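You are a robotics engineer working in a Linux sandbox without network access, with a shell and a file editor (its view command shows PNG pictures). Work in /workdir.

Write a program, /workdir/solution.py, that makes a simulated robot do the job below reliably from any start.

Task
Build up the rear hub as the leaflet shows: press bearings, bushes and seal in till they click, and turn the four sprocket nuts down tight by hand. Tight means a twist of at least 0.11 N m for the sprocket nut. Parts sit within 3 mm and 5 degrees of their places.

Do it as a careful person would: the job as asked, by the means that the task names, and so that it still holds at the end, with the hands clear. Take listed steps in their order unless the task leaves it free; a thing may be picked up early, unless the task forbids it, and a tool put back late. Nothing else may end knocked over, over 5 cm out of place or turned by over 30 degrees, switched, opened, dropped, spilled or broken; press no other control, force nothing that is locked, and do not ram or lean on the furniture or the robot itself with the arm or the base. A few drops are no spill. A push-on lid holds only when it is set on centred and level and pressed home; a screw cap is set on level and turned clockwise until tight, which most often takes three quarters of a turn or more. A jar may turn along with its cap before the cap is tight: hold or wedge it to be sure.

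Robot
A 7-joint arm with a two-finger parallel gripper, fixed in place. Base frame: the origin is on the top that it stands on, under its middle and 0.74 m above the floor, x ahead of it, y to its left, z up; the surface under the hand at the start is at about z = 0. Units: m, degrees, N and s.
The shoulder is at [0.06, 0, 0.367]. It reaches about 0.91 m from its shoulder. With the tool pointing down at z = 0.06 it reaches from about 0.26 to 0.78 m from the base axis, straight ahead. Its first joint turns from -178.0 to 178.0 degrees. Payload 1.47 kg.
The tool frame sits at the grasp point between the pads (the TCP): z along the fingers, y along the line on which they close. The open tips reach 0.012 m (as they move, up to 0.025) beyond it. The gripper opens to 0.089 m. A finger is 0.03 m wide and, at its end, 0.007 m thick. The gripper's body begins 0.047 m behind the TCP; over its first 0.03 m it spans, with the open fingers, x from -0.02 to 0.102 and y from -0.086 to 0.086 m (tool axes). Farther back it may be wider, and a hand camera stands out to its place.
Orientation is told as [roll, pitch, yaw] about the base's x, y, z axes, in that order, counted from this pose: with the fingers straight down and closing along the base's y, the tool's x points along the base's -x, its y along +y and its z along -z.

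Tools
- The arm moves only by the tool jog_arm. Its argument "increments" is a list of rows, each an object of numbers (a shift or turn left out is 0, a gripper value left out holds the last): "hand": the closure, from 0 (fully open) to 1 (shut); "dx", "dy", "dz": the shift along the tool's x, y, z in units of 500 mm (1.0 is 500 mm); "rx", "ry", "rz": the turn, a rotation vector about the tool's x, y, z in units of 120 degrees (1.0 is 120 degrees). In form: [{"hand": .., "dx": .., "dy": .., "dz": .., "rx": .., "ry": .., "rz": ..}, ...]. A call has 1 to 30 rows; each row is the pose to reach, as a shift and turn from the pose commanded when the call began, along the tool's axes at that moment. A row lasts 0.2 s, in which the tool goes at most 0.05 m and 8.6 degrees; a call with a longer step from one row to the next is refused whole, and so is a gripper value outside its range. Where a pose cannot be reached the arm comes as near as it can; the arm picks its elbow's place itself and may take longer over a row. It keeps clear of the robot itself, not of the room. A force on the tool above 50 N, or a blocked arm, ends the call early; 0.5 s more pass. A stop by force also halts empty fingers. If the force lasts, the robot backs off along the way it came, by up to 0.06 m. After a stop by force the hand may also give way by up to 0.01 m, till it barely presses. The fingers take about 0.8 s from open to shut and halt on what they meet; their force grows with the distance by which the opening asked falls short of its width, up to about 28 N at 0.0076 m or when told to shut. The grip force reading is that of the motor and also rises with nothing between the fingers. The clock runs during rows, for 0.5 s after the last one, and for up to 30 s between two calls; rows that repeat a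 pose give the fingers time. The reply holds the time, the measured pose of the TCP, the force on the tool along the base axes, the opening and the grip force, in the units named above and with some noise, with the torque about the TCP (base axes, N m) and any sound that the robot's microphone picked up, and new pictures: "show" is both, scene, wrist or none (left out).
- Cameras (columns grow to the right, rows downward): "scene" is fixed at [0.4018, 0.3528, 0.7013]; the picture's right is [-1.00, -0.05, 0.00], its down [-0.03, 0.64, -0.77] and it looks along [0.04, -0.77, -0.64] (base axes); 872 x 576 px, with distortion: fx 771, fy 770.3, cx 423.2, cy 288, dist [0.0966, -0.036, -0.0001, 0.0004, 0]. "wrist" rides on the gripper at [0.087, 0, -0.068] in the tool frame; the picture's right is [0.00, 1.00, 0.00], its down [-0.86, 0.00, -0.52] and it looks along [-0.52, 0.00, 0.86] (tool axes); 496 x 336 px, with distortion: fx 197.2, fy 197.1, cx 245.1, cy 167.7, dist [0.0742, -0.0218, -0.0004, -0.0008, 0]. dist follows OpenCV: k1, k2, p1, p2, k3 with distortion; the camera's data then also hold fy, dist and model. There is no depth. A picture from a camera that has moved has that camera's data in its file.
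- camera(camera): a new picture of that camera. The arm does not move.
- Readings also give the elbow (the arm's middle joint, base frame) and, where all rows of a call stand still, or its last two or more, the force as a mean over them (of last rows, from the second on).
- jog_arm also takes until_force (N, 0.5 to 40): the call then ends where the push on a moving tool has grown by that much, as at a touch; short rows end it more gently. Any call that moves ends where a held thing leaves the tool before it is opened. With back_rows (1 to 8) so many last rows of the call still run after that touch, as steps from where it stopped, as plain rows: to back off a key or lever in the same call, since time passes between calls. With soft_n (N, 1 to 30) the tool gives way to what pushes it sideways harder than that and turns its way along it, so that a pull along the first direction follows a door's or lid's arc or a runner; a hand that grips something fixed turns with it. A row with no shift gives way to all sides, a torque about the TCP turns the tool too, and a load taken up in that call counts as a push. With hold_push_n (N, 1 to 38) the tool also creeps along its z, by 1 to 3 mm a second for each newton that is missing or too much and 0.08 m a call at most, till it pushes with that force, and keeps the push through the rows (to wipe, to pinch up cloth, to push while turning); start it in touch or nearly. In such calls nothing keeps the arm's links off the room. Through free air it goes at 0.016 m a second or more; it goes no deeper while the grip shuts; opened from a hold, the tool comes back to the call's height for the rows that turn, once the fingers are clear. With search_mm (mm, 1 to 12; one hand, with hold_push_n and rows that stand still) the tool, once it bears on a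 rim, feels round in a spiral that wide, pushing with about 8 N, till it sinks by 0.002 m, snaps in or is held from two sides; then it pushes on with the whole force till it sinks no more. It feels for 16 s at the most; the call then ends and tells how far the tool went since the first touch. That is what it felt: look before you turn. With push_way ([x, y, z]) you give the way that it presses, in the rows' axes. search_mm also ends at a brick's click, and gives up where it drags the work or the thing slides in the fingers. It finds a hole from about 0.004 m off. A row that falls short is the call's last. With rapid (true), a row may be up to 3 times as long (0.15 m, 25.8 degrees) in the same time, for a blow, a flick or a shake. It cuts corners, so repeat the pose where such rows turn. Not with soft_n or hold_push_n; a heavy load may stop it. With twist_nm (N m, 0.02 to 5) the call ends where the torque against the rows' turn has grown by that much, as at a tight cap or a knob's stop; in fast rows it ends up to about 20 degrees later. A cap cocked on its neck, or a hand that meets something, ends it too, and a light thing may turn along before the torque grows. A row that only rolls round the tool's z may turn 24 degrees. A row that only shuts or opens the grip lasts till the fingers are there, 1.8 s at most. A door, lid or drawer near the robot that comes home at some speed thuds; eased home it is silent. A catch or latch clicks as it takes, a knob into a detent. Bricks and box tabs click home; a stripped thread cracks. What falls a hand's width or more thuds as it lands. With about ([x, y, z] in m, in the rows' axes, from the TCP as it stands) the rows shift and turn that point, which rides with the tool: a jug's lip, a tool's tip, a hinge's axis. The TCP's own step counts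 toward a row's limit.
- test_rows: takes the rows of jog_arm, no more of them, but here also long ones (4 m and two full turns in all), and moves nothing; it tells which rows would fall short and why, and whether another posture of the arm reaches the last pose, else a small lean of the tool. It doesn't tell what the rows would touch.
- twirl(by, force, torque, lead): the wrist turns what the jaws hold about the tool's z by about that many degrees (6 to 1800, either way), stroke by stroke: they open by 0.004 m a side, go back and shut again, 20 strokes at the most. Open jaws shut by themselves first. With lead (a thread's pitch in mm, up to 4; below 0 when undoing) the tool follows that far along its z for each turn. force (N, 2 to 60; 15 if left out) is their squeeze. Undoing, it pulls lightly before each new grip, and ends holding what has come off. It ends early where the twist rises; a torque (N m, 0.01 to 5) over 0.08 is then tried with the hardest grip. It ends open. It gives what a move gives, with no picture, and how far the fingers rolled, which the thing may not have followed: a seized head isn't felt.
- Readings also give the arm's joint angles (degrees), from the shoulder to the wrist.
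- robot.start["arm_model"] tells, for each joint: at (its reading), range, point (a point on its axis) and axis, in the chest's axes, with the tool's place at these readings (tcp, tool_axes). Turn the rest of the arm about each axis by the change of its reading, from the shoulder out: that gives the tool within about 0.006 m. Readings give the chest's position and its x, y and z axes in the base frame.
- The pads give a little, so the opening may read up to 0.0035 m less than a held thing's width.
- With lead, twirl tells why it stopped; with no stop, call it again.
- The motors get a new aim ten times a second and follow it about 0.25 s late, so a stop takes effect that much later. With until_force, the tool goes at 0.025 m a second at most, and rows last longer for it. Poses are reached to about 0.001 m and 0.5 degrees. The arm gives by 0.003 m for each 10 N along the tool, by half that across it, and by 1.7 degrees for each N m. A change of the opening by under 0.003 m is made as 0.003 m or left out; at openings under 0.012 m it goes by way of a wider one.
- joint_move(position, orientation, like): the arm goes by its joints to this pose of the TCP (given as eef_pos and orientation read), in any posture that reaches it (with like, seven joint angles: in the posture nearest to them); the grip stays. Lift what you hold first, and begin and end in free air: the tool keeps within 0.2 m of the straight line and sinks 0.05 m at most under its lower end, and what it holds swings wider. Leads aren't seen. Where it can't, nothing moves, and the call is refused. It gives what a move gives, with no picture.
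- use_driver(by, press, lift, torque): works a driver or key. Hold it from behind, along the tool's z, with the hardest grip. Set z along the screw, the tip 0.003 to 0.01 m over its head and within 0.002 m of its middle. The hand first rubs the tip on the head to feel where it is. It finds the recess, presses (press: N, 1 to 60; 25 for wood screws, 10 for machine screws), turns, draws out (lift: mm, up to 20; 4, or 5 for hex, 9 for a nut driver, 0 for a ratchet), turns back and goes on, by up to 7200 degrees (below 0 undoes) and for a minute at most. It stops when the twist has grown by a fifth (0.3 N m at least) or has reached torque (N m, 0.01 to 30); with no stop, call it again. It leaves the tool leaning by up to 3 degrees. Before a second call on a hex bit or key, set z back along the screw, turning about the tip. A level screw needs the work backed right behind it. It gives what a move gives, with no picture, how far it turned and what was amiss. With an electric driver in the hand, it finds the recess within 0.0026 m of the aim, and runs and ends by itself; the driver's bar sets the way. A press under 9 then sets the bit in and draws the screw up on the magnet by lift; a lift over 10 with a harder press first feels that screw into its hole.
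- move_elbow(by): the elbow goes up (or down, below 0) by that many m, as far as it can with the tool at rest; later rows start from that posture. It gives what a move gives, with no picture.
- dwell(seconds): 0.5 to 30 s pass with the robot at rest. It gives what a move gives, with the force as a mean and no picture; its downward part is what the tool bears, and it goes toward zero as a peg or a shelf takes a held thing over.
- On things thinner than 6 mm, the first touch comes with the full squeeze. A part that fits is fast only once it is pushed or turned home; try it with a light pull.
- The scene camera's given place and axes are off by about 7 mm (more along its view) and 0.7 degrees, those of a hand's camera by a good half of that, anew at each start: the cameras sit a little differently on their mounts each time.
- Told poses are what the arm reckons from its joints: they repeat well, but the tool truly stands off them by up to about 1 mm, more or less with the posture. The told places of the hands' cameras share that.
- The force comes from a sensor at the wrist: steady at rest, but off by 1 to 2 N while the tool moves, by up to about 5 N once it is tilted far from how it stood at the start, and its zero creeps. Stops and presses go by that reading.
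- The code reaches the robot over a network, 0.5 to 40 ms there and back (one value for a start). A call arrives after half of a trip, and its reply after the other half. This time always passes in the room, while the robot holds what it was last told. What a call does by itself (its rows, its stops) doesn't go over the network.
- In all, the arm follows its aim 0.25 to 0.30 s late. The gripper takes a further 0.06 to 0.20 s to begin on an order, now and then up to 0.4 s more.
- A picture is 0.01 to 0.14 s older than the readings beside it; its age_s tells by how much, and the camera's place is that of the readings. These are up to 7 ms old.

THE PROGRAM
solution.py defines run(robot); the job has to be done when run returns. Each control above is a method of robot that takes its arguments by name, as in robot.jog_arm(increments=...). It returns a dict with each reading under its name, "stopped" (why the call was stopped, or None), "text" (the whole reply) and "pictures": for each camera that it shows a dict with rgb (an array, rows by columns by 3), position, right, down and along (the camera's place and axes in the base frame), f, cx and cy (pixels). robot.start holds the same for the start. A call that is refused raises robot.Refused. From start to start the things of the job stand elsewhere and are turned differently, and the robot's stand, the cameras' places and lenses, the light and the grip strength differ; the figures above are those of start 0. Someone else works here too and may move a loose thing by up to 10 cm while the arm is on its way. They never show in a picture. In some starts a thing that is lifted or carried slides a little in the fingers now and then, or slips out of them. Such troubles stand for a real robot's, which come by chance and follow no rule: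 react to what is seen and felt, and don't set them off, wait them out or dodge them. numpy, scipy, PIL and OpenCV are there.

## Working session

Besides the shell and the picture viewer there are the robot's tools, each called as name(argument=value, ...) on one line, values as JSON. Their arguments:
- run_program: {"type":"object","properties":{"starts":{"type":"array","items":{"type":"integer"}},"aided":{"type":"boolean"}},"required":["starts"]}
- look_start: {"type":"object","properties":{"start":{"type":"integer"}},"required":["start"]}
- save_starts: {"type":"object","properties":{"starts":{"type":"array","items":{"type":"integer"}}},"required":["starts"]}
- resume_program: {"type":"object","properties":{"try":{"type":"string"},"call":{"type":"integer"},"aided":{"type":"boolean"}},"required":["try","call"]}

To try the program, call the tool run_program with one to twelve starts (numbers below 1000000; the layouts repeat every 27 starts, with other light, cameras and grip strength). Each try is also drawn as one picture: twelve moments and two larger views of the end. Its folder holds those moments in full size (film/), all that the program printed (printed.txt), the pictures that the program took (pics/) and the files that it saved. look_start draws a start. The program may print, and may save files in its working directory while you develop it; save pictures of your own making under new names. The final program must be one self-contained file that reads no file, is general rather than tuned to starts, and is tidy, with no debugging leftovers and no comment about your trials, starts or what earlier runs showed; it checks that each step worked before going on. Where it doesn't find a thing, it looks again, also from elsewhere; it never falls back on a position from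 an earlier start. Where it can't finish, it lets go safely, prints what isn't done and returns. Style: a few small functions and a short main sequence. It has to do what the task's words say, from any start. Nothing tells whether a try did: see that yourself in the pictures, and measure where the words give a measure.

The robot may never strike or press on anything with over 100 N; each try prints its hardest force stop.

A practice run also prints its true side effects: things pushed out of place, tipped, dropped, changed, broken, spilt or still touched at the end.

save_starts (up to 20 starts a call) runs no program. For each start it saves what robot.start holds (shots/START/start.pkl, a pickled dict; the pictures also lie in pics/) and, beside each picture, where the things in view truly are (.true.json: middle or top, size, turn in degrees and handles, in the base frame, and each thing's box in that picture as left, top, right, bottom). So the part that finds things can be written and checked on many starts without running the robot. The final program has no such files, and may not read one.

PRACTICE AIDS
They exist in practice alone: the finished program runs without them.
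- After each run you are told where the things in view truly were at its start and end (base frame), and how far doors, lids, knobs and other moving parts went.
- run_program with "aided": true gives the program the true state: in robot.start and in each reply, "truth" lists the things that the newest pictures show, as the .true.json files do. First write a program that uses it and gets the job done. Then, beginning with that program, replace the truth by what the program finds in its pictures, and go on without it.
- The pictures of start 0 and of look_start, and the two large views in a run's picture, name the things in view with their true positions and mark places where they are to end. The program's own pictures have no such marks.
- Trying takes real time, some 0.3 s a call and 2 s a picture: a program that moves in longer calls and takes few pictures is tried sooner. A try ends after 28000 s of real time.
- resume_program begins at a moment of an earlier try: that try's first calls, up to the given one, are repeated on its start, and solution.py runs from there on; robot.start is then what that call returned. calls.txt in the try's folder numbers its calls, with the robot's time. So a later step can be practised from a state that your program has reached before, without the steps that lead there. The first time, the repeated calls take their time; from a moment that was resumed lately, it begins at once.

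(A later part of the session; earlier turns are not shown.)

View /workdir/dev/o.png

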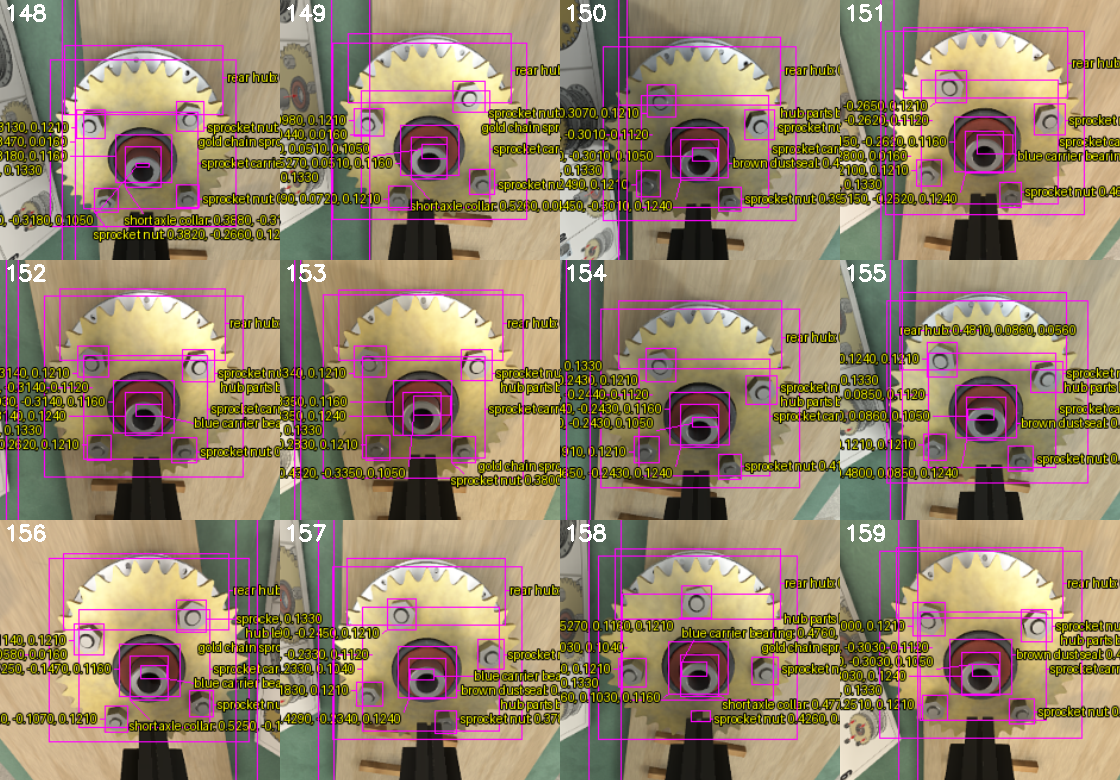

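run_program(starts=[160,161,162,163,164,165,166,167,168,169,170,171])

```text
start 160: the program ran to its end; ended at 1379 s after 467 calls; force stops 0; side effects: none; picture: runs/046_start160/film.png
truly, at the start (base frame, m): rear hub middle [0.292, 0.4, 0.056], turned 47.0 degrees; dark spacer tube middle [0.477, 0.314, 0.043], turned -147.0 degrees; sprocket carrier middle [0.425, 0.577, 0.043], turned 47.0 degrees; short axle collar middle [0.437, 0.227, 0.012], turned 3.0 degrees; gold chain sprocket middle [0.144, 0.244, 0.035], turned 47.0 degrees; orange wheel bearing middle [0.45, 0.422, 0.024], turned 47.0 degrees; rubber drive bush middle [0.436, 0.364, 0.028], turned 95.0 degrees; rubber drive bush middle [0.524, 0.373, 0.028], turned -118.0 degrees; rubber drive bush middle [0.593, 0.393, 0.01], turned 52.0 degrees; rubber drive bush middle [0.67, 0.538, 0.01], turned -135.0 degrees; blue carrier bearing middle [0.502, 0.476, 0.025], turned 47.0 degrees; brown dust seal middle [0.557, 0.559, 0.022], turned -135.0 degrees; sprocket nut middle [0.221, 0.089, 0.024], turned 47.0 degrees; sprocket nut middle [0.29, 0.135, 0.024], turned -9.0 degrees; sprocket nut middle [0.329, 0.166, 0.024], turned -164.0 degrees; sprocket nut middle [0.37, 0.206, 0.024], turned -56.0 degrees
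truly, at the end (base frame, m): rear hub middle [0.292, 0.4, 0.056], turned 46.0 degrees; sprocket carrier middle [0.293, 0.4, 0.104], turned 46.0 degrees; short axle collar middle [0.293, 0.4, 0.124], turned 106.0 degrees; gold chain sprocket middle [0.293, 0.4, 0.112], turned 46.0 degrees; blue carrier bearing middle [0.293, 0.4, 0.105], turned 59.0 degrees; brown dust seal middle [0.293, 0.4, 0.116], turned -120.0 degrees; sprocket nut middle [0.345, 0.401, 0.121], turned 72.0 degrees; sprocket nut middle [0.294, 0.348, 0.121], turned 12.0 degrees; sprocket nut middle [0.241, 0.398, 0.121], turned -154.0 degrees; sprocket nut middle [0.292, 0.452, 0.121], turned -47.0 degrees; hub parts board middle [0.328, 0.365, 0.016], turned 47.0 degrees; hub leaflet middle [0.166, 0.622, 0.133], turned 46.0 degrees
The hub is built.

start 161: the program ran to its end; ended at 1492 s after 541 calls; force stops 0; side effects: none; picture: runs/046_start161/film.png
truly, at the start (base frame, m): rear hub middle [0.593, 0.036, 0.056], turned -176.0 degrees; dark spacer tube middle [0.442, -0.147, 0.043], turned 107.0 degrees; sprocket carrier middle [0.762, 0.035, 0.043], turned 0.0 degrees; short axle collar middle [0.387, -0.163, 0.03], turned -81.0 degrees; gold chain sprocket middle [0.327, 0.011, 0.035], turned 0.0 degrees; orange wheel bearing middle [0.635, -0.087, 0.024], turned 148.0 degrees; rubber drive bush middle [0.623, -0.196, 0.028], turned -88.0 degrees; rubber drive bush middle [0.696, -0.157, 0.028], turned 0.0 degrees; rubber drive bush middle [0.756, -0.19, 0.028], turned -127.0 degrees; rubber drive bush middle [0.858, -0.186, 0.028], turned 22.0 degrees; blue carrier bearing middle [0.741, -0.09, 0.025], turned 0.0 degrees; brown dust seal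 middle [0.842, -0.09, 0.022], turned -51.0 degrees; sprocket nut middle [0.266, -0.151, 0.024], turned 0.0 degrees; sprocket nut middle [0.339, -0.227, 0.006], turned 146.0 degrees; sprocket nut middle [0.398, -0.209, 0.006], turned -119.0 degrees; sprocket nut middle [0.446, -0.213, 0.006], turned -147.0 degrees
truly, at the end (base frame, m): rear hub middle [0.593, 0.035, 0.056], turned -176.0 degrees; sprocket carrier middle [0.593, 0.035, 0.104], turned 4.0 degrees; short axle collar middle [0.593, 0.036, 0.124], turned -49.0 degrees; gold chain sprocket middle [0.593, 0.035, 0.112], turned -86.0 degrees; blue carrier bearing middle [0.593, 0.035, 0.105], turned 10.0 degrees; brown dust seal middle [0.593, 0.035, 0.116], turned -47.0 degrees; sprocket nut middle [0.558, -0.004, 0.121], turned 16.0 degrees; sprocket nut middle [0.632, 0.001, 0.121], turned 76.0 degrees; sprocket nut middle [0.554, 0.07, 0.121], turned -42.0 degrees; sprocket nut middle [0.627, 0.074, 0.121], turned -72.0 degrees; hub parts board middle [0.542, -0.039, 0.016], turned 0.0 degrees; hub leaflet middle [0.499, 0.278, 0.133], turned 4.0 degrees
Trying again: the fingers missed the orange bearing
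Trying again: the part slipped in the fingers
The hub is built.

start 162: the program ran to its end; ended at 1448 s after 472 calls; force stops 0; side effects: none; picture: runs/046_start162/film.png
truly, at the start (base frame, m): rear hub middle [0.275, -0.494, 0.056], turned -112.0 degrees; dark spacer tube middle [0.454, -0.332, 0.043], turned 173.0 degrees; sprocket carrier middle [0.132, -0.341, 0.043], turned 137.0 degrees; short axle collar middle [0.577, -0.412, 0.012], turned 92.0 degrees; gold chain sprocket middle [0.468, -0.618, 0.035], turned 137.0 degrees; orange wheel bearing middle [0.287, -0.314, 0.024], turned 137.0 degrees; rubber drive bush middle [0.36, -0.327, 0.028], turned -84.0 degrees; rubber drive bush middle [0.311, -0.244, 0.028], turned 137.0 degrees; rubber drive bush middle [0.364, -0.157, 0.012], turned 127.0 degrees; rubber drive bush middle [0.251, -0.133, 0.028], turned 62.0 degrees; blue carrier bearing middle [0.232, -0.263, 0.025], turned 137.0 degrees; brown dust seal middle [0.14, -0.169, 0.015], turned 94.0 degrees; sprocket nut middle [0.623, -0.54, 0.024], turned 137.0 degrees; sprocket nut middle [0.595, -0.474, 0.024], turned -40.0 degrees; sprocket nut middle [0.539, -0.463, 0.024], turned 137.0 degrees; sprocket nut middle [0.502, -0.447, 0.024], turned 94.0 degrees
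truly, at the end (base frame, m): rear hub middle [0.275, -0.494, 0.056], turned -113.0 degrees; sprocket carrier middle [0.275, -0.495, 0.104], turned 157.0 degrees; short axle collar middle [0.275, -0.495, 0.124], turned 159.0 degrees; gold chain sprocket middle [0.275, -0.495, 0.112], turned 157.0 degrees; blue carrier bearing middle [0.275, -0.495, 0.105], turned 128.0 degrees; brown dust seal middle [0.275, -0.495, 0.116], turned 75.0 degrees; sprocket nut middle [0.295, -0.543, 0.121], turned 96.0 degrees; sprocket nut middle [0.227, -0.514, 0.121], turned -83.0 degrees; sprocket nut middle [0.256, -0.446, 0.121], turned 97.0 degrees; sprocket nut middle [0.323, -0.475, 0.121], turned 65.0 degrees; hub parts board middle [0.345, -0.436, 0.016], turned 137.0 degrees; hub leaflet middle [0.124, -0.655, 0.133], turned 135.0 degrees
The hub is built.

start 163: the program ran to its end; ended at 1430 s after 505 calls; force stops 0; side effects: none; picture: runs/046_start163/film.png
truly, at the start (base frame, m): rear hub middle [0.39, -0.307, 0.056], turned -45.0 degrees; dark spacer tube middle [0.351, -0.581, 0.025], turned 83.0 degrees; sprocket carrier middle [0.564, -0.444, 0.043], turned -45.0 degrees; short axle collar middle [0.219, -0.459, 0.014], turned 136.0 degrees; gold chain sprocket middle [0.237, -0.156, 0.035], turned -45.0 degrees; orange wheel bearing middle [0.409, -0.466, 0.024], turned -45.0 degrees; rubber drive bush middle [0.34, -0.462, 0.028], turned -6.0 degrees; rubber drive bush middle [0.395, -0.543, 0.028], turned -130.0 degrees; rubber drive bush middle [0.425, -0.578, 0.028], turned -45.0 degrees; rubber drive bush middle [0.508, -0.702, 0.01], turned -169.0 degrees; blue carrier bearing middle [0.462, -0.519, 0.025], turned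 -45.0 degrees; brown dust seal middle [0.591, -0.567, 0.018], turned 120.0 degrees; sprocket nut middle [0.129, -0.224, 0.024], turned 165.0 degrees; sprocket nut middle [0.121, -0.269, 0.024], turned -45.0 degrees; sprocket nut middle [0.133, -0.335, 0.024], turned 162.0 degrees; sprocket nut middle [0.233, -0.379, 0.024], turned 25.0 degrees
truly, at the end (base frame, m): rear hub middle [0.39, -0.307, 0.056], turned -45.0 degrees; sprocket carrier middle [0.389, -0.307, 0.104], turned -45.0 degrees; short axle collar middle [0.389, -0.307, 0.124], turned -42.0 degrees; gold chain sprocket middle [0.389, -0.307, 0.112], turned -135.0 degrees; blue carrier bearing middle [0.389, -0.307, 0.105], turned -37.0 degrees; brown dust seal middle [0.389, -0.307, 0.116], turned 168.0 degrees; sprocket nut middle [0.441, -0.307, 0.121], turned 150.0 degrees; sprocket nut middle [0.39, -0.359, 0.121], turned -31.0 degrees; sprocket nut middle [0.337, -0.307, 0.121], turned 178.0 degrees; sprocket nut middle [0.389, -0.255, 0.121], turned 31.0 degrees; hub parts board middle [0.355, -0.343, 0.016], turned -45.0 degrees; hub leaflet middle [0.562, -0.13, 0.133], turned -38.0 degrees
Trying again: the part slipped in the fingers
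Trying again: the part slipped in the fingers
Trying again: the part slipped in the fingers
The hub is built.

start 164: the program ran to its end; ended at 1409 s after 471 calls; force stops 0; side effects: none; picture: runs/046_start164/film.png
truly, at the start (base frame, m): rear hub middle [0.311, -0.47, 0.056], turned 135.0 degrees; dark spacer tube middle [0.363, -0.261, 0.043], turned 35.0 degrees; sprocket carrier middle [0.138, -0.332, 0.043], turned 135.0 degrees; short axle collar middle [0.602, -0.468, 0.03], turned -78.0 degrees; gold chain sprocket middle [0.463, -0.622, 0.035], turned 135.0 degrees; orange wheel bearing middle [0.294, -0.311, 0.024], turned 135.0 degrees; rubber drive bush middle [0.358, -0.316, 0.028], turned 29.0 degrees; rubber drive bush middle [0.321, -0.242, 0.028], turned 135.0 degrees; rubber drive bush middle [0.33, -0.17, 0.014], turned -141.0 degrees; rubber drive bush middle [0.173, -0.097, 0.012], turned -59.0 degrees; blue carrier bearing middle [0.241, -0.258, 0.025], turned 135.0 degrees; brown dust seal middle [0.157, -0.182, 0.022], turned -158.0 degrees; sprocket nut middle [0.62, -0.55, 0.024], turned 135.0 degrees; sprocket nut middle [0.58, -0.51, 0.024], turned 135.0 degrees; sprocket nut middle [0.552, -0.482, 0.024], turned -162.0 degrees; sprocket nut middle [0.465, -0.38, 0.024], turned -35.0 degrees
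truly, at the end (base frame, m): rear hub middle [0.311, -0.47, 0.056], turned 135.0 degrees; sprocket carrier middle [0.311, -0.47, 0.104], turned 135.0 degrees; short axle collar middle [0.31, -0.471, 0.124], turned -100.0 degrees; gold chain sprocket middle [0.311, -0.471, 0.112], turned -135.0 degrees; blue carrier bearing middle [0.311, -0.47, 0.105], turned 128.0 degrees; brown dust seal middle [0.311, -0.47, 0.116], turned -159.0 degrees; sprocket nut middle [0.363, -0.471, 0.121], turned 101.0 degrees; sprocket nut middle [0.311, -0.522, 0.121], turned 100.0 degrees; sprocket nut middle [0.259, -0.47, 0.121], turned 163.0 degrees; sprocket nut middle [0.311, -0.418, 0.121], turned -71.0 degrees; hub parts board middle [0.346, -0.435, 0.016], turned 135.0 degrees; hub leaflet middle [0.171, -0.675, 0.133], turned 135.0 degrees
The hub is built.

start 165: the program ran to its end; ended at 1462 s after 520 calls; force stops 0; side effects: none; picture: runs/046_start165/film.png
truly, at the start (base frame, m): rear hub middle [0.565, -0.098, 0.056], turned 179.0 degrees; dark spacer tube middle [0.555, 0.054, 0.043], turned 172.0 degrees; sprocket carrier middle [0.344, -0.119, 0.043], turned 179.0 degrees; short axle collar middle [0.676, 0.138, 0.014], turned 175.0 degrees; gold chain sprocket middle [0.78, -0.102, 0.035], turned 179.0 degrees; orange wheel bearing middle [0.442, 0.004, 0.024], turned 179.0 degrees; rubber drive bush middle [0.523, 0.111, 0.028], turned -165.0 degrees; rubber drive bush middle [0.466, 0.132, 0.012], turned -2.0 degrees; rubber drive bush middle [0.353, 0.074, 0.028], turned 179.0 degrees; rubber drive bush middle [0.249, 0.074, 0.028], turned 48.0 degrees; blue carrier bearing middle [0.367, 0.006, 0.025], turned 179.0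 degrees; brown dust seal middle [0.289, 0.007, 0.022], turned 179.0 degrees; sprocket nut middle [0.812, 0.098, 0.024], turned -15.0 degrees; sprocket nut middle [0.76, 0.114, 0.009], turned 1.0 degrees; sprocket nut middle [0.722, 0.041, 0.024], turned 29.0 degrees; sprocket nut middle [0.621, 0.046, 0.024], turned -84.0 degrees
truly, at the end (base frame, m): rear hub middle [0.565, -0.098, 0.056], turned 179.0 degrees; sprocket carrier middle [0.565, -0.099, 0.104], turned 179.0 degrees; short axle collar middle [0.565, -0.099, 0.124], turned 63.0 degrees; gold chain sprocket middle [0.565, -0.099, 0.112], turned -91.0 degrees; blue carrier bearing middle [0.565, -0.099, 0.105], turned 169.0 degrees; brown dust seal middle [0.565, -0.099, 0.116], turned 172.0 degrees; sprocket nut middle [0.527, -0.135, 0.121], turned -59.0 degrees; sprocket nut middle [0.601, -0.136, 0.121], turned 123.0 degrees; sprocket nut middle [0.529, -0.061, 0.121], turned 2.0 degrees; sprocket nut middle [0.602, -0.063, 0.121], turned -118.0 degrees; hub parts board middle [0.566, -0.048, 0.016], turned 179.0 degrees; hub leaflet middle [0.516, -0.375, 0.133], turned -177.0 degrees
Trying again: the part slipped in the fingers
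The hub is built.

start 166: the program ran to its end; ended at 1458 s after 547 calls; force stops 0; side effects: none; picture: runs/046_start166/film.png
truly, at the start (base frame, m): rear hub middle [0.358, -0.279, 0.056], turned -45.0 degrees; dark spacer tube middle [0.286, -0.553, 0.011], turned -46.0 degrees; sprocket carrier middle [0.531, -0.416, 0.043], turned -45.0 degrees; short axle collar middle [0.111, -0.368, 0.014], turned 131.0 degrees; gold chain sprocket middle [0.206, -0.127, 0.035], turned -45.0 degrees; orange wheel bearing middle [0.313, -0.415, 0.024], turned 111.0 degrees; rubber drive bush middle [0.3, -0.478, 0.028], turned 38.0 degrees; rubber drive bush middle [0.349, -0.507, 0.028], turned -45.0 degrees; rubber drive bush middle [0.382, -0.573, 0.028], turned 59.0 degrees; rubber drive bush middle [0.451, -0.658, 0.01], turned 180.0 degrees; blue carrier bearing middle [0.429, -0.491, 0.025], turned -45.0 degrees; brown dust seal middle [0.501, -0.563, 0.022], turned 23.0 degrees; sprocket nut middle [0.049, -0.199, 0.024], turned -45.0 degrees; sprocket nut middle [0.057, -0.269, 0.024], turned 173.0 degrees; sprocket nut middle [0.129, -0.279, 0.024], turned -45.0 degrees; sprocket nut middle [0.175, -0.301, 0.024], turned 12.0 degrees
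truly, at the end (base frame, m): rear hub middle [0.358, -0.279, 0.056], turned -45.0 degrees; sprocket carrier middle [0.358, -0.279, 0.104], turned -45.0 degrees; short axle collar middle [0.357, -0.279, 0.124], turned -108.0 degrees; gold chain sprocket middle [0.357, -0.28, 0.112], turned -135.0 degrees; blue carrier bearing middle [0.358, -0.279, 0.105], turned -30.0 degrees; brown dust seal middle [0.358, -0.279, 0.116], turned 33.0 degrees; sprocket nut middle [0.41, -0.279, 0.121], turned -31.0 degrees; sprocket nut middle [0.357, -0.331, 0.121], turned -150.0 degrees; sprocket nut middle [0.306, -0.279, 0.121], turned -46.0 degrees; sprocket nut middle [0.358, -0.227, 0.121], turned 29.0 degrees; hub parts board middle [0.322, -0.314, 0.016], turned -45.0 degrees; hub leaflet middle [0.506, -0.044, 0.133], turned -39.0 degrees
Trying again: the part slipped in the fingers
Trying again: the part slipped in the fingers
Trying again: the fingers missed the blue bearing
Trying again: the part slipped in the fingers
The hub is built.

start 167: the program ran to its end; ended at 1391 s after 491 calls; force stops 0; side effects: none; picture: runs/046_start167/film.png
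truly, at the start (base frame, m): rear hub middle [0.546, 0.102, 0.056], turned -2.0 degrees; dark spacer tube middle [0.479, -0.044, 0.043], turned 175.0 degrees; sprocket carrier middle [0.767, 0.121, 0.043], turned -2.0 degrees; short axle collar middle [0.59, -0.044, 0.03], turned 126.0 degrees; gold chain sprocket middle [0.331, 0.108, 0.035], turned -2.0 degrees; orange wheel bearing middle [0.668, -0.002, 0.024], turned -2.0 degrees; rubber drive bush middle [0.636, -0.069, 0.028], turned -2.0 degrees; rubber drive bush middle [0.712, -0.096, 0.028], turned 147.0 degrees; rubber drive bush middle [0.756, -0.072, 0.028], turned -2.0 degrees; rubber drive bush middle [0.884, -0.106, 0.012], turned -90.0 degrees; blue carrier bearing middle [0.743, -0.004, 0.025], turned -2.0 degrees; brown dust seal middle [0.872, 0.04, 0.017], turned -95.0 degrees; sprocket nut middle [0.289, -0.092, 0.024], turned -170.0 degrees; sprocket nut middle [0.338, -0.042, 0.024], turned 12.0 degrees; sprocket nut middle [0.364, -0.089, 0.024], turned -113.0 degrees; sprocket nut middle [0.494, -0.104, 0.024], turned -140.0 degrees
truly, at the end (base frame, m): rear hub middle [0.546, 0.102, 0.056], turned -2.0 degrees; sprocket carrier middle [0.546, 0.102, 0.104], turned -2.0 degrees; short axle collar middle [0.546, 0.101, 0.124], turned 146.0 degrees; gold chain sprocket middle [0.546, 0.101, 0.112], turned -92.0 degrees; blue carrier bearing middle [0.546, 0.102, 0.105], turned 12.0 degrees; brown dust seal middle [0.546, 0.102, 0.116], turned 8.0 degrees; sprocket nut middle [0.582, 0.063, 0.121], turned -157.0 degrees; sprocket nut middle [0.508, 0.066, 0.121], turned 24.0 degrees; sprocket nut middle [0.511, 0.14, 0.121], turned -97.0 degrees; sprocket nut middle [0.584, 0.137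, 0.121], turned -127.0 degrees; hub parts board middle [0.545, 0.052, 0.016], turned -2.0 degrees; hub leaflet middle [0.601, 0.376, 0.133], turned 3.0 degrees
Trying again: the part slipped in the fingers
The hub is built.

start 168: the program ran to its end; ended at 1438 s after 488 calls; force stops 0; side effects: none; picture: runs/046_start168/film.png
truly, at the start (base frame, m): rear hub middle [0.464, -0.243, 0.056], turned -45.0 degrees; dark spacer tube middle [0.278, -0.286, 0.043], turned 124.0 degrees; sprocket carrier middle [0.637, -0.381, 0.043], turned -45.0 degrees; short axle collar middle [0.383, -0.509, 0.014], turned 140.0 degrees; gold chain sprocket middle [0.312, -0.091, 0.035], turned -45.0 degrees; orange wheel bearing middle [0.482, -0.402, 0.024], turned -45.0 degrees; rubber drive bush middle [0.374, -0.395, 0.028], turned 172.0 degrees; rubber drive bush middle [0.455, -0.472, 0.028], turned -45.0 degrees; rubber drive bush middle [0.463, -0.532, 0.028], turned 87.0 degrees; rubber drive bush middle [0.559, -0.622, 0.014], turned 33.0 degrees; blue carrier bearing middle [0.535, -0.455, 0.025], turned -45.0 degrees; brown dust seal middle [0.653, -0.525, 0.015], turned 165.0 degrees; sprocket nut middle [0.155, -0.163, 0.024], turned -45.0 degrees; sprocket nut middle [0.182, -0.246, 0.024], turned -180.0 degrees; sprocket nut middle [0.202, -0.294, 0.006], turned 51.0 degrees; sprocket nut middle [0.26, -0.354, 0.006], turned -100.0 degrees
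truly, at the end (base frame, m): rear hub middle [0.464, -0.243, 0.056], turned -45.0 degrees; sprocket carrier middle [0.464, -0.244, 0.104], turned -45.0 degrees; short axle collar middle [0.464, -0.243, 0.124], turned -73.0 degrees; gold chain sprocket middle [0.464, -0.244, 0.112], turned -135.0 degrees; blue carrier bearing middle [0.464, -0.244, 0.105], turned -30.0 degrees; brown dust seal middle [0.464, -0.244, 0.116], turned -140.0 degrees; sprocket nut middle [0.516, -0.244, 0.121], turned -17.0 degrees; sprocket nut middle [0.464, -0.296, 0.121], turned -165.0 degrees; sprocket nut middle [0.412, -0.243, 0.121], turned 145.0 degrees; sprocket nut middle [0.464, -0.192, 0.121], turned -17.0 degrees; hub parts board middle [0.429, -0.279, 0.016], turned -45.0 degrees; hub leaflet middle [0.612, -0.022, 0.133], turned -53.0 degrees
The hub is built.

start 169: the program ran to its end; ended at 1352 s after 441 calls; force stops 0; side effects: none; picture: runs/046_start169/film.png
truly, at the start (base frame, m): rear hub middle [0.412, -0.351, 0.056], turned -53.0 degrees; dark spacer tube middle [0.083, -0.366, 0.043], turned 156.0 degrees; sprocket carrier middle [0.531, -0.487, 0.043], turned -45.0 degrees; short axle collar middle [0.126, -0.331, 0.03], turned 83.0 degrees; gold chain sprocket middle [0.206, -0.197, 0.035], turned -45.0 degrees; orange wheel bearing middle [0.375, -0.508, 0.024], turned -45.0 degrees; rubber drive bush middle [0.277, -0.53, 0.028], turned -4.0 degrees; rubber drive bush middle [0.341, -0.607, 0.028], turned -66.0 degrees; rubber drive bush middle [0.391, -0.62, 0.028], turned -45.0 degrees; rubber drive bush middle [0.411, -0.698, 0.028], turned 127.0 degrees; blue carrier bearing middle [0.429, -0.561, 0.025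], turned -45.0 degrees; brown dust seal middle [0.484, -0.617, 0.022], turned -45.0 degrees; sprocket nut middle [0.049, -0.269, 0.024], turned -45.0 degrees; sprocket nut middle [0.089, -0.31, 0.024], turned -45.0 degrees; sprocket nut middle [0.1, -0.408, 0.006], turned -82.0 degrees; sprocket nut middle [0.19, -0.467, 0.024], turned 68.0 degrees
truly, at the end (base frame, m): rear hub middle [0.412, -0.351, 0.056], turned -53.0 degrees; sprocket carrier middle [0.412, -0.351, 0.104], turned -53.0 degrees; short axle collar middle [0.412, -0.351, 0.124], turned 118.0 degrees; gold chain sprocket middle [0.412, -0.351, 0.112], turned 37.0 degrees; blue carrier bearing middle [0.412, -0.351, 0.105], turned -34.0 degrees; brown dust seal middle [0.412, -0.351, 0.116], turned -37.0 degrees; sprocket nut middle [0.463, -0.359, 0.121], turned -18.0 degrees; sprocket nut middle [0.404, -0.403, 0.121], turned -52.0 degrees; sprocket nut middle [0.36, -0.343, 0.121], turned -19.0 degrees; sprocket nut middle [0.419, -0.3, 0.121], turned 90.0 degrees; hub parts board middle [0.322, -0.385, 0.016], turned -45.0 degrees; hub leaflet middle [0.573, -0.197, 0.133], turned -48.0 degrees
The hub is built.

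start 170: the program ran to its end; ended at 1592 s after 586 calls; force stops 0; side effects: none; picture: runs/046_start170/film.png
truly, at the start (base frame, m): rear hub middle [0.479, -0.222, 0.056], turned -46.0 degrees; dark spacer tube middle [0.476, -0.454, 0.043], turned 53.0 degrees; sprocket carrier middle [0.651, -0.361, 0.043], turned -46.0 degrees; short axle collar middle [0.345, -0.344, 0.03], turned -19.0 degrees; gold chain sprocket middle [0.329, -0.068, 0.035], turned -46.0 degrees; orange wheel bearing middle [0.468, -0.371, 0.024], turned 43.0 degrees; rubber drive bush middle [0.4, -0.394, 0.028], turned 92.0 degrees; rubber drive bush middle [0.391, -0.506, 0.012], turned -92.0 degrees; rubber drive bush middle [0.448, -0.549, 0.01], turned -82.0 degrees; rubber drive bush middle [0.591, -0.614, 0.01], turned 68.0 degrees; blue carrier bearing middle [0.547, -0.434, 0.025], turned -46.0 degrees; brown dust seal middle [0.613, -0.483, 0.022], turned 70.0 degrees; sprocket nut middle [0.163, -0.186, 0.024], turned -55.0 degrees; sprocket nut middle [0.211, -0.179, 0.024], turned -46.0 degrees; sprocket nut middle [0.213, -0.237, 0.024], turned 78.0 degrees; sprocket nut middle [0.285, -0.309, 0.024], turned -170.0 degrees
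truly, at the end (base frame, m): rear hub middle [0.479, -0.222, 0.056], turned -46.0 degrees; sprocket carrier middle [0.479, -0.222, 0.104], turned -46.0 degrees; short axle collar middle [0.479, -0.222, 0.124], turned 4.0 degrees; gold chain sprocket middle [0.479, -0.222, 0.112], turned -136.0 degrees; blue carrier bearing middle [0.479, -0.222, 0.105], turned -27.0 degrees; brown dust seal middle [0.479, -0.222, 0.116], turned 77.0 degrees; sprocket nut middle [0.531, -0.222, 0.121], turned -37.0 degrees; sprocket nut middle [0.478, -0.274, 0.121], turned -57.0 degrees; sprocket nut middle [0.427, -0.221, 0.121], turned 106.0 degrees; sprocket nut middle [0.479, -0.17, 0.121], turned -161.0 degrees; hub parts board middle [0.443, -0.257, 0.016], turned -46.0 degrees; hub leaflet middle [0.671, -0.082, 0.133], turned -46.0 degrees
Trying again: the fingers missed the drive bush
Trying again: the blue bearing is not square in its bore
Trying again: the part slipped in the fingers
Trying again: the part slipped in the fingers
Trying again: the part slipped in the fingers
The hub is built.

start 171: the program ran to its end; ended at 1388 s after 451 calls; force stops 0; side effects: none; picture: runs/046_start171/film.png
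truly, at the start (base frame, m): rear hub middle [0.404, -0.281, 0.056], turned 39.0 degrees; dark spacer tube middle [0.431, -0.454, 0.043], turned -148.0 degrees; sprocket carrier middle [0.566, -0.452, 0.043], turned -45.0 degrees; short axle collar middle [0.294, -0.448, 0.03], turned -45.0 degrees; gold chain sprocket middle [0.241, -0.162, 0.035], turned -45.0 degrees; orange wheel bearing middle [0.354, -0.44, 0.024], turned 41.0 degrees; rubber drive bush middle [0.318, -0.491, 0.028], turned -15.0 degrees; rubber drive bush middle [0.391, -0.52, 0.028], turned -92.0 degrees; rubber drive bush middle [0.405, -0.617, 0.028], turned -129.0 degrees; rubber drive bush middle [0.438, -0.638, 0.028], turned -49.0 degrees; blue carrier bearing middle [0.464, -0.526, 0.025], turned -45.0 degrees; brown dust seal middle [0.519, -0.581, 0.022], turned -45.0 degrees; sprocket nut middle [0.084, -0.234, 0.024], turned -45.0 degrees; sprocket nut middle [0.125, -0.303, 0.024], turned 109.0 degrees; sprocket nut middle [0.121, -0.356, 0.006], turned 140.0 degrees; sprocket nut middle [0.19, -0.374, 0.024], turned 1.0 degrees
truly, at the end (base frame, m): rear hub middle [0.404, -0.281, 0.056], turned 39.0 degrees; sprocket carrier middle [0.404, -0.281, 0.104], turned -51.0 degrees; short axle collar middle [0.404, -0.28, 0.124], turned -22.0 degrees; gold chain sprocket middle [0.404, -0.281, 0.112], turned -140.0 degrees; blue carrier bearing middle [0.404, -0.281, 0.105], turned -34.0 degrees; brown dust seal middle [0.404, -0.281, 0.116], turned -37.0 degrees; sprocket nut middle [0.456, -0.286, 0.121], turned -25.0 degrees; sprocket nut middle [0.399, -0.332, 0.121], turned 131.0 degrees; sprocket nut middle [0.352, -0.275, 0.121], turned -146.0 degrees; sprocket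 nut middle [0.409, -0.229, 0.121], turned 15.0 degrees; hub parts board middle [0.358, -0.349, 0.016], turned -45.0 degrees; hub leaflet middle [0.585, -0.133, 0.133], turned -48.0 degrees
The hub is built.
```

run_program(starts=[172,173,174])

```text
start 172: the program ran to its end; ended at 1450 s after 494 calls; force stops 0; side effects: none; picture: runs/047_start172/film.png
truly, at the start (base frame, m): rear hub middle [0.407, -0.208, 0.056], turned 63.0 degrees; dark spacer tube middle [0.359, -0.359, 0.043], turned -122.0 degrees; sprocket carrier middle [0.564, -0.383, 0.043], turned -45.0 degrees; short axle collar middle [0.429, -0.518, 0.03], turned 54.0 degrees; gold chain sprocket middle [0.238, -0.094, 0.035], turned -45.0 degrees; orange wheel bearing middle [0.408, -0.405, 0.024], turned -45.0 degrees; rubber drive bush middle [0.338, -0.395, 0.028], turned -125.0 degrees; rubber drive bush middle [0.36, -0.545, 0.012], turned -44.0 degrees; rubber drive bush middle [0.402, -0.551, 0.028], turned -136.0 degrees; rubber drive bush middle [0.534, -0.599, 0.01], turned -145.0 degrees; blue carrier bearing middle [0.461, -0.458, 0.025], turned -45.0 degrees; brown dust seal middle [0.516, -0.513, 0.022], turned -45.0 degrees; sprocket nut middle [0.076, -0.21, 0.024], turned -76.0 degrees; sprocket nut middle [0.14, -0.205, 0.024], turned 145.0 degrees; sprocket nut middle [0.191, -0.251, 0.024], turned -160.0 degrees; sprocket nut middle [0.202, -0.397, 0.006], turned 178.0 degrees
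truly, at the end (base frame, m): rear hub middle [0.407, -0.208, 0.056], turned 63.0 degrees; sprocket carrier middle [0.407, -0.208, 0.104], turned -27.0 degrees; short axle collar middle [0.407, -0.208, 0.124], turned 77.0 degrees; gold chain sprocket middle [0.407, -0.208, 0.112], turned -117.0 degrees; blue carrier bearing middle [0.407, -0.208, 0.105], turned -30.0 degrees; brown dust seal middle [0.407, -0.208, 0.116], turned -32.0 degrees; sprocket nut middle [0.357, -0.224, 0.121], turned -35.0 degrees; sprocket nut middle [0.391, -0.159, 0.121], turned 161.0 degrees; sprocket nut middle [0.456, -0.192, 0.121], turned -153.0 degrees; sprocket nut middle [0.423, -0.258, 0.121], turned 131.0 degrees; hub parts board middle [0.355, -0.281, 0.016], turned -45.0 degrees; hub leaflet middle [0.564, -0.049, 0.133], turned -44.0 degrees
The hub is built.

start 173: the program ran to its end; ended at 1499 s after 567 calls; force stops 0; side effects: none; picture: runs/047_start173/film.png
truly, at the start (base frame, m): rear hub middle [0.303, 0.386, 0.056], turned 49.0 degrees; dark spacer tube middle [0.482, 0.276, 0.043], turned -161.0 degrees; sprocket carrier middle [0.427, 0.569, 0.043], turned 49.0 degrees; short axle collar middle [0.422, 0.153, 0.014], turned -133.0 degrees; gold chain sprocket middle [0.162, 0.223, 0.035], turned 49.0 degrees; orange wheel bearing middle [0.46, 0.415, 0.024], turned 49.0 degrees; rubber drive bush middle [0.452, 0.348, 0.028], turned 171.0 degrees; rubber drive bush middle [0.569, 0.388, 0.028], turned -46.0 degrees; rubber drive bush middle [0.57, 0.439, 0.028], turned 49.0 degrees; rubber drive bush middle [0.696, 0.522, 0.01], turned 36.0 degrees; blue carrier bearing middle [0.509, 0.472, 0.025], turned 49.0 degrees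; brown dust seal middle [0.581, 0.578, 0.017], turned 3.0 degrees; sprocket nut middle [0.31, 0.063, 0.009], turned -133.0 degrees; sprocket nut middle [0.298, 0.131, 0.024], turned -101.0 degrees; sprocket nut middle [0.367, 0.145, 0.024], turned 156.0 degrees; sprocket nut middle [0.48, 0.218, 0.006], turned -48.0 degrees
truly, at the end (base frame, m): rear hub middle [0.303, 0.386, 0.056], turned 49.0 degrees; sprocket carrier middle [0.303, 0.385, 0.104], turned 49.0 degrees; short axle collar middle [0.303, 0.385, 0.124], turned 28.0 degrees; gold chain sprocket middle [0.303, 0.386, 0.112], turned 49.0 degrees; blue carrier bearing middle [0.303, 0.385, 0.105], turned 58.0 degrees; brown dust seal middle [0.303, 0.385, 0.116], turned 63.0 degrees; sprocket nut middle [0.306, 0.333, 0.121], turned 23.0 degrees; sprocket nut middle [0.299, 0.437, 0.121], turned -90.0 degrees; sprocket nut middle [0.355, 0.389, 0.121], turned 174.0 degrees; sprocket nut middle [0.251, 0.382, 0.121], turned -95.0 degrees; hub parts board middle [0.341, 0.353, 0.016], turned 49.0 degrees; hub leaflet middle [0.167, 0.608, 0.133], turned 43.0 degrees
Trying again: the fingers missed the drive bush
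The hub is built.

start 174: the program ran to its end; ended at 1570 s after 569 calls; force stops 0; side effects: none; picture: runs/047_start174/film.png
truly, at the start (base frame, m): rear hub middle [0.522, 0.04, 0.056], turned -96.0 degrees; dark spacer tube middle [0.617, -0.112, 0.043], turned 38.0 degrees; sprocket carrier middle [0.764, 0.034, 0.043], turned 1.0 degrees; short axle collar middle [0.554, -0.223, 0.014], turned 5.0 degrees; gold chain sprocket middle [0.33, -0.001, 0.035], turned 1.0 degrees; orange wheel bearing middle [0.672, -0.093, 0.024], turned 1.0 degrees; rubber drive bush middle [0.605, -0.249, 0.01], turned 147.0 degrees; rubber drive bush middle [0.71, -0.217, 0.01], turned -64.0 degrees; rubber drive bush middle [0.731, -0.163, 0.028], turned -120.0 degrees; rubber drive bush middle [0.843, -0.238, 0.01], turned -51.0 degrees; blue carrier bearing middle [0.747, -0.091, 0.025], turned 1.0 degrees; brown dust seal middle [0.865, -0.077, 0.022], turned -50.0 degrees; sprocket nut middle [0.274, -0.164, 0.024], turned 1.0 degrees; sprocket nut middle [0.343, -0.221, 0.006], turned -97.0 degrees; sprocket nut middle [0.411, -0.191, 0.024], turned -121.0 degrees; sprocket nut middle [0.504, -0.213, 0.009], turned -178.0 degrees
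truly, at the end (base frame, m): rear hub middle [0.521, 0.039, 0.056], turned -97.0 degrees; sprocket carrier middle [0.521, 0.039, 0.104], turned -7.0 degrees; short axle collar middle [0.521, 0.04, 0.124], turned 110.0 degrees; gold chain sprocket middle [0.521, 0.04, 0.112], turned 83.0 degrees; blue carrier bearing middle [0.521, 0.039, 0.105], turned 13.0 degrees; brown dust seal middle [0.521, 0.039, 0.116], turned 4.0 degrees; sprocket nut middle [0.48, 0.008, 0.121], turned 17.0 degrees; sprocket nut middle [0.489, 0.08, 0.121], turned -42.0 degrees; sprocket nut middle [0.562, 0.071, 0.121], turned -102.0 degrees; sprocket nut middle [0.553, -0.002, 0.121], turned 107.0 degrees; hub parts board middle [0.546, -0.046, 0.016], turned 1.0 degrees; hub leaflet middle [0.607, 0.269, 0.133], turned 9.0 degrees
Trying again: the fingers missed the drive bush
The hub is built.
```

```bash
cd /workdir/runs; python - <<'EOF'
import cv2,glob,numpy as np,collections
ims=[]
for f in sorted(glob.glob('04[67]_start*/film.png')):
    im=cv2.imread(f)[600:1000,665:1255][30:290,150:430].copy(); cv2.putText(im,f[9:12],(4,20),0,0.7,(255,255,255),2); ims.append(im)
cv2.imwrite('/workdir/dev/o.png',np.vstack([np.hstack(ims[i:i+5]) for i in range(0,15,5)]))
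C=collections.Counter(); T=collections.defaultdict(set)
for d in sorted(glob.glob('04[5-7]_start*')):
    for l in open(d+'/printed.txt'):
        k=next((w for w in ('slipped','missed','not square','not where','no clear','built') if w in l),l.strip()); C[k]+=1; T[k].add(d[-3:])
    calls=[l.split()[3] for l in open(d+'/calls.txt') if len(l.split())>3]
    s=''.join({'joint_move':'J','camera':'c','jog_arm':'.','twirl':'T'}.get(c,'?') for c in calls)
    import re
    surveys=[m.start() for m in re.finditer(r'(J+c){5,}',s)]
    print(d[-3:],'twirls',s.count('T'),'surveys after the first',[i for i in surveys if i>10], 'slips',open(d+'/printed.txt').read().count('slipped'),'missed',open(d+'/printed.txt').read().count('missed'),'sq',open(d+'/printed.txt').read().count('square'))
for k in C: print(k,C[k],len(T[k]),sorted(T[k]) if len(T[k])<15 else '')
EOF
```

```text
148 twirls 16 surveys after the first [] slips 0 missed 0 sq 0
149 twirls 16 surveys after the first [] slips 0 missed 0 sq 0
150 twirls 16 surveys after the first [380] slips 0 missed 1 sq 1
151 twirls 16 surveys after the first [31] slips 0 missed 0 sq 0
152 twirls 16 surveys after the first [81] slips 0 missed 1 sq 0
153 twirls 16 surveys after the first [261] slips 0 missed 1 sq 0
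154 twirls 16 surveys after the first [223, 332] slips 2 missed 0 sq 1
155 twirls 16 surveys after the first [] slips 0 missed 0 sq 1
156 twirls 16 surveys after the first [337] slips 0 missed 1 sq 1
157 twirls 16 surveys after the first [] slips 0 missed 0 sq 0
158 twirls 16 surveys after the first [57, 259, 281, 294] slips 2 missed 1 sq 0
159 twirls 16 surveys after the first [58, 146, 203, 508, 583] slips 5 missed 0 sq 1
160 twirls 16 surveys after the first [] slips 0 missed 0 sq 0
161 twirls 16 surveys after the first [58, 125] slips 1 missed 1 sq 0
162 twirls 16 surveys after the first [] slips 0 missed 0 sq 0
163 twirls 16 surveys after the first [370, 424] slips 3 missed 0 sq 0
164 twirls 16 surveys after the first [] slips 0 missed 0 sq 0
165 twirls 16 surveys after the first [256] slips 1 missed 0 sq 0
166 twirls 16 surveys after the first [59, 199, 265, 507] slips 3 missed 1 sq 0
167 twirls 16 surveys after the first [454] slips 1 missed 0 sq 0
168 twirls 16 surveys after the first [] slips 0 missed 0 sq 0
169 twirls 16 surveys after the first [] slips 0 missed 0 sq 0
170 twirls 16 surveys after the first [180] slips 3 missed 1 sq 1
171 twirls 16 surveys after the first [] slips 0 missed 0 sq 0
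172 twirls 16 surveys after the first [] slips 0 missed 0 sq 0
173 twirls 16 surveys after the first [125] slips 0 missed 1 sq 0
174 twirls 16 surveys after the first [210] slips 0 missed 1 sq 0
built 27 27 
not square 6 6 ['150', '154', '155', '156', '159', '170']
missed 10 10 ['150', '152', '153', '156', '158', '161', '166', '170', '173', '174']
slipped 21 9 ['154', '158', '159', '161', '163', '165', '166', '167', '170']
not where 1 1 ['154']
no clear 1 1 ['155']
```

View /workdir/dev/o.png

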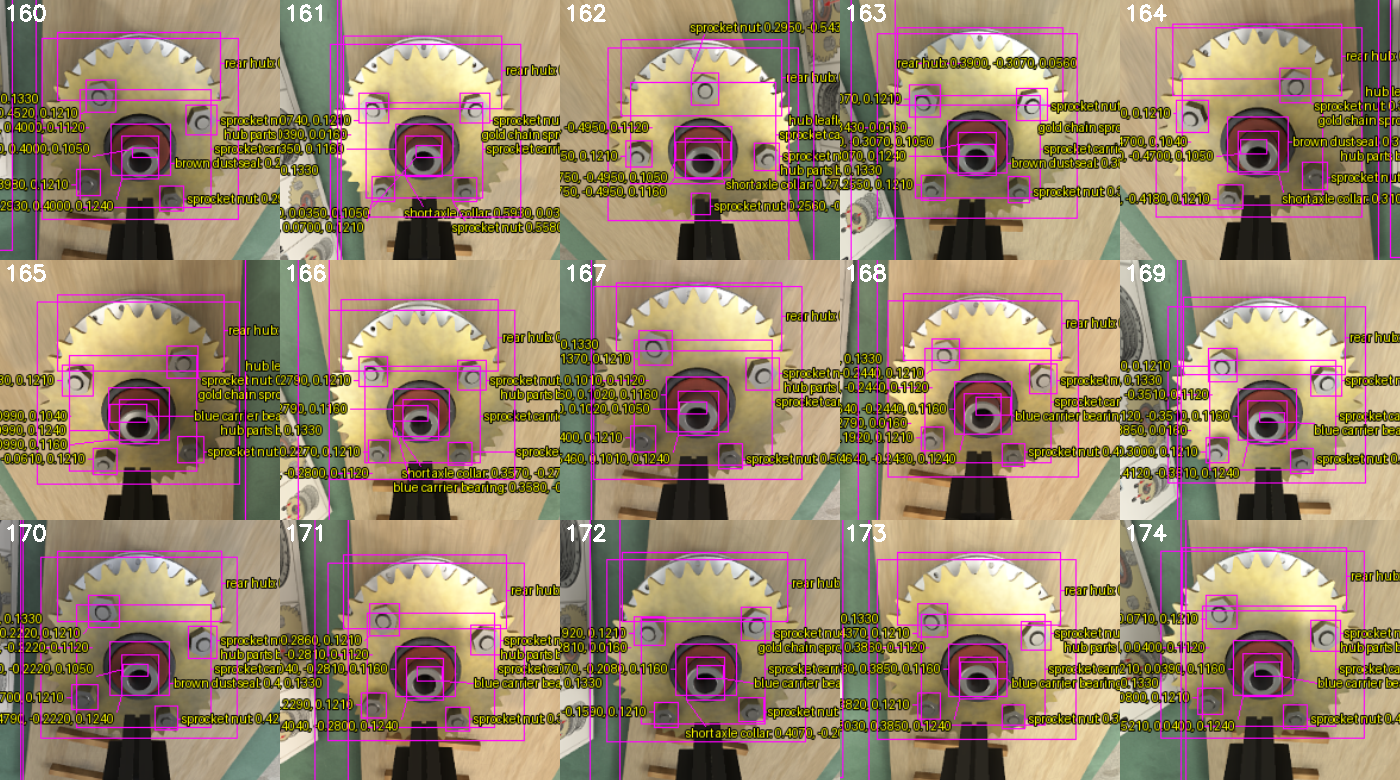

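```bash
cd /workdir; for d in runs/045_start148 runs/046_start171 runs/047_start174; do cmp $d/solution.py solution.py && echo same; done; grep -nE "DEBUG|open\(|pickle|truth|imread|imwrite|time\.sleep|QUICK" solution.py; grep -nE "^(import|from) " solution.py; sed -n 1,12p solution.py
```

```text
same
same
same
8:from collections import Counter, namedtuple
9:from contextlib import suppress
10:from functools import partial
11:from itertools import chain, cycle, islice, product
13:import cv2
14:import numpy as np
15:from scipy.ndimage import map_coordinates
16:from scipy.optimize import least_squares, linear_sum_assignment
17:from scipy.spatial.transform import Rotation
"""Builds up the rear hub in the order of the leaflet.

The scene camera finds the parts board; the wrist camera, calibrated on the
hub, finds every part just before it is taken. Parts that lie, lean or stand
out of upright reach are first stood on a free spot of the board. Lengths are
in metres, angles in degrees, places in the base frame.
"""
from collections import Counter, namedtuple
from contextlib import suppress
from functools import partial
from itertools import chain, cycle, islice, product
```

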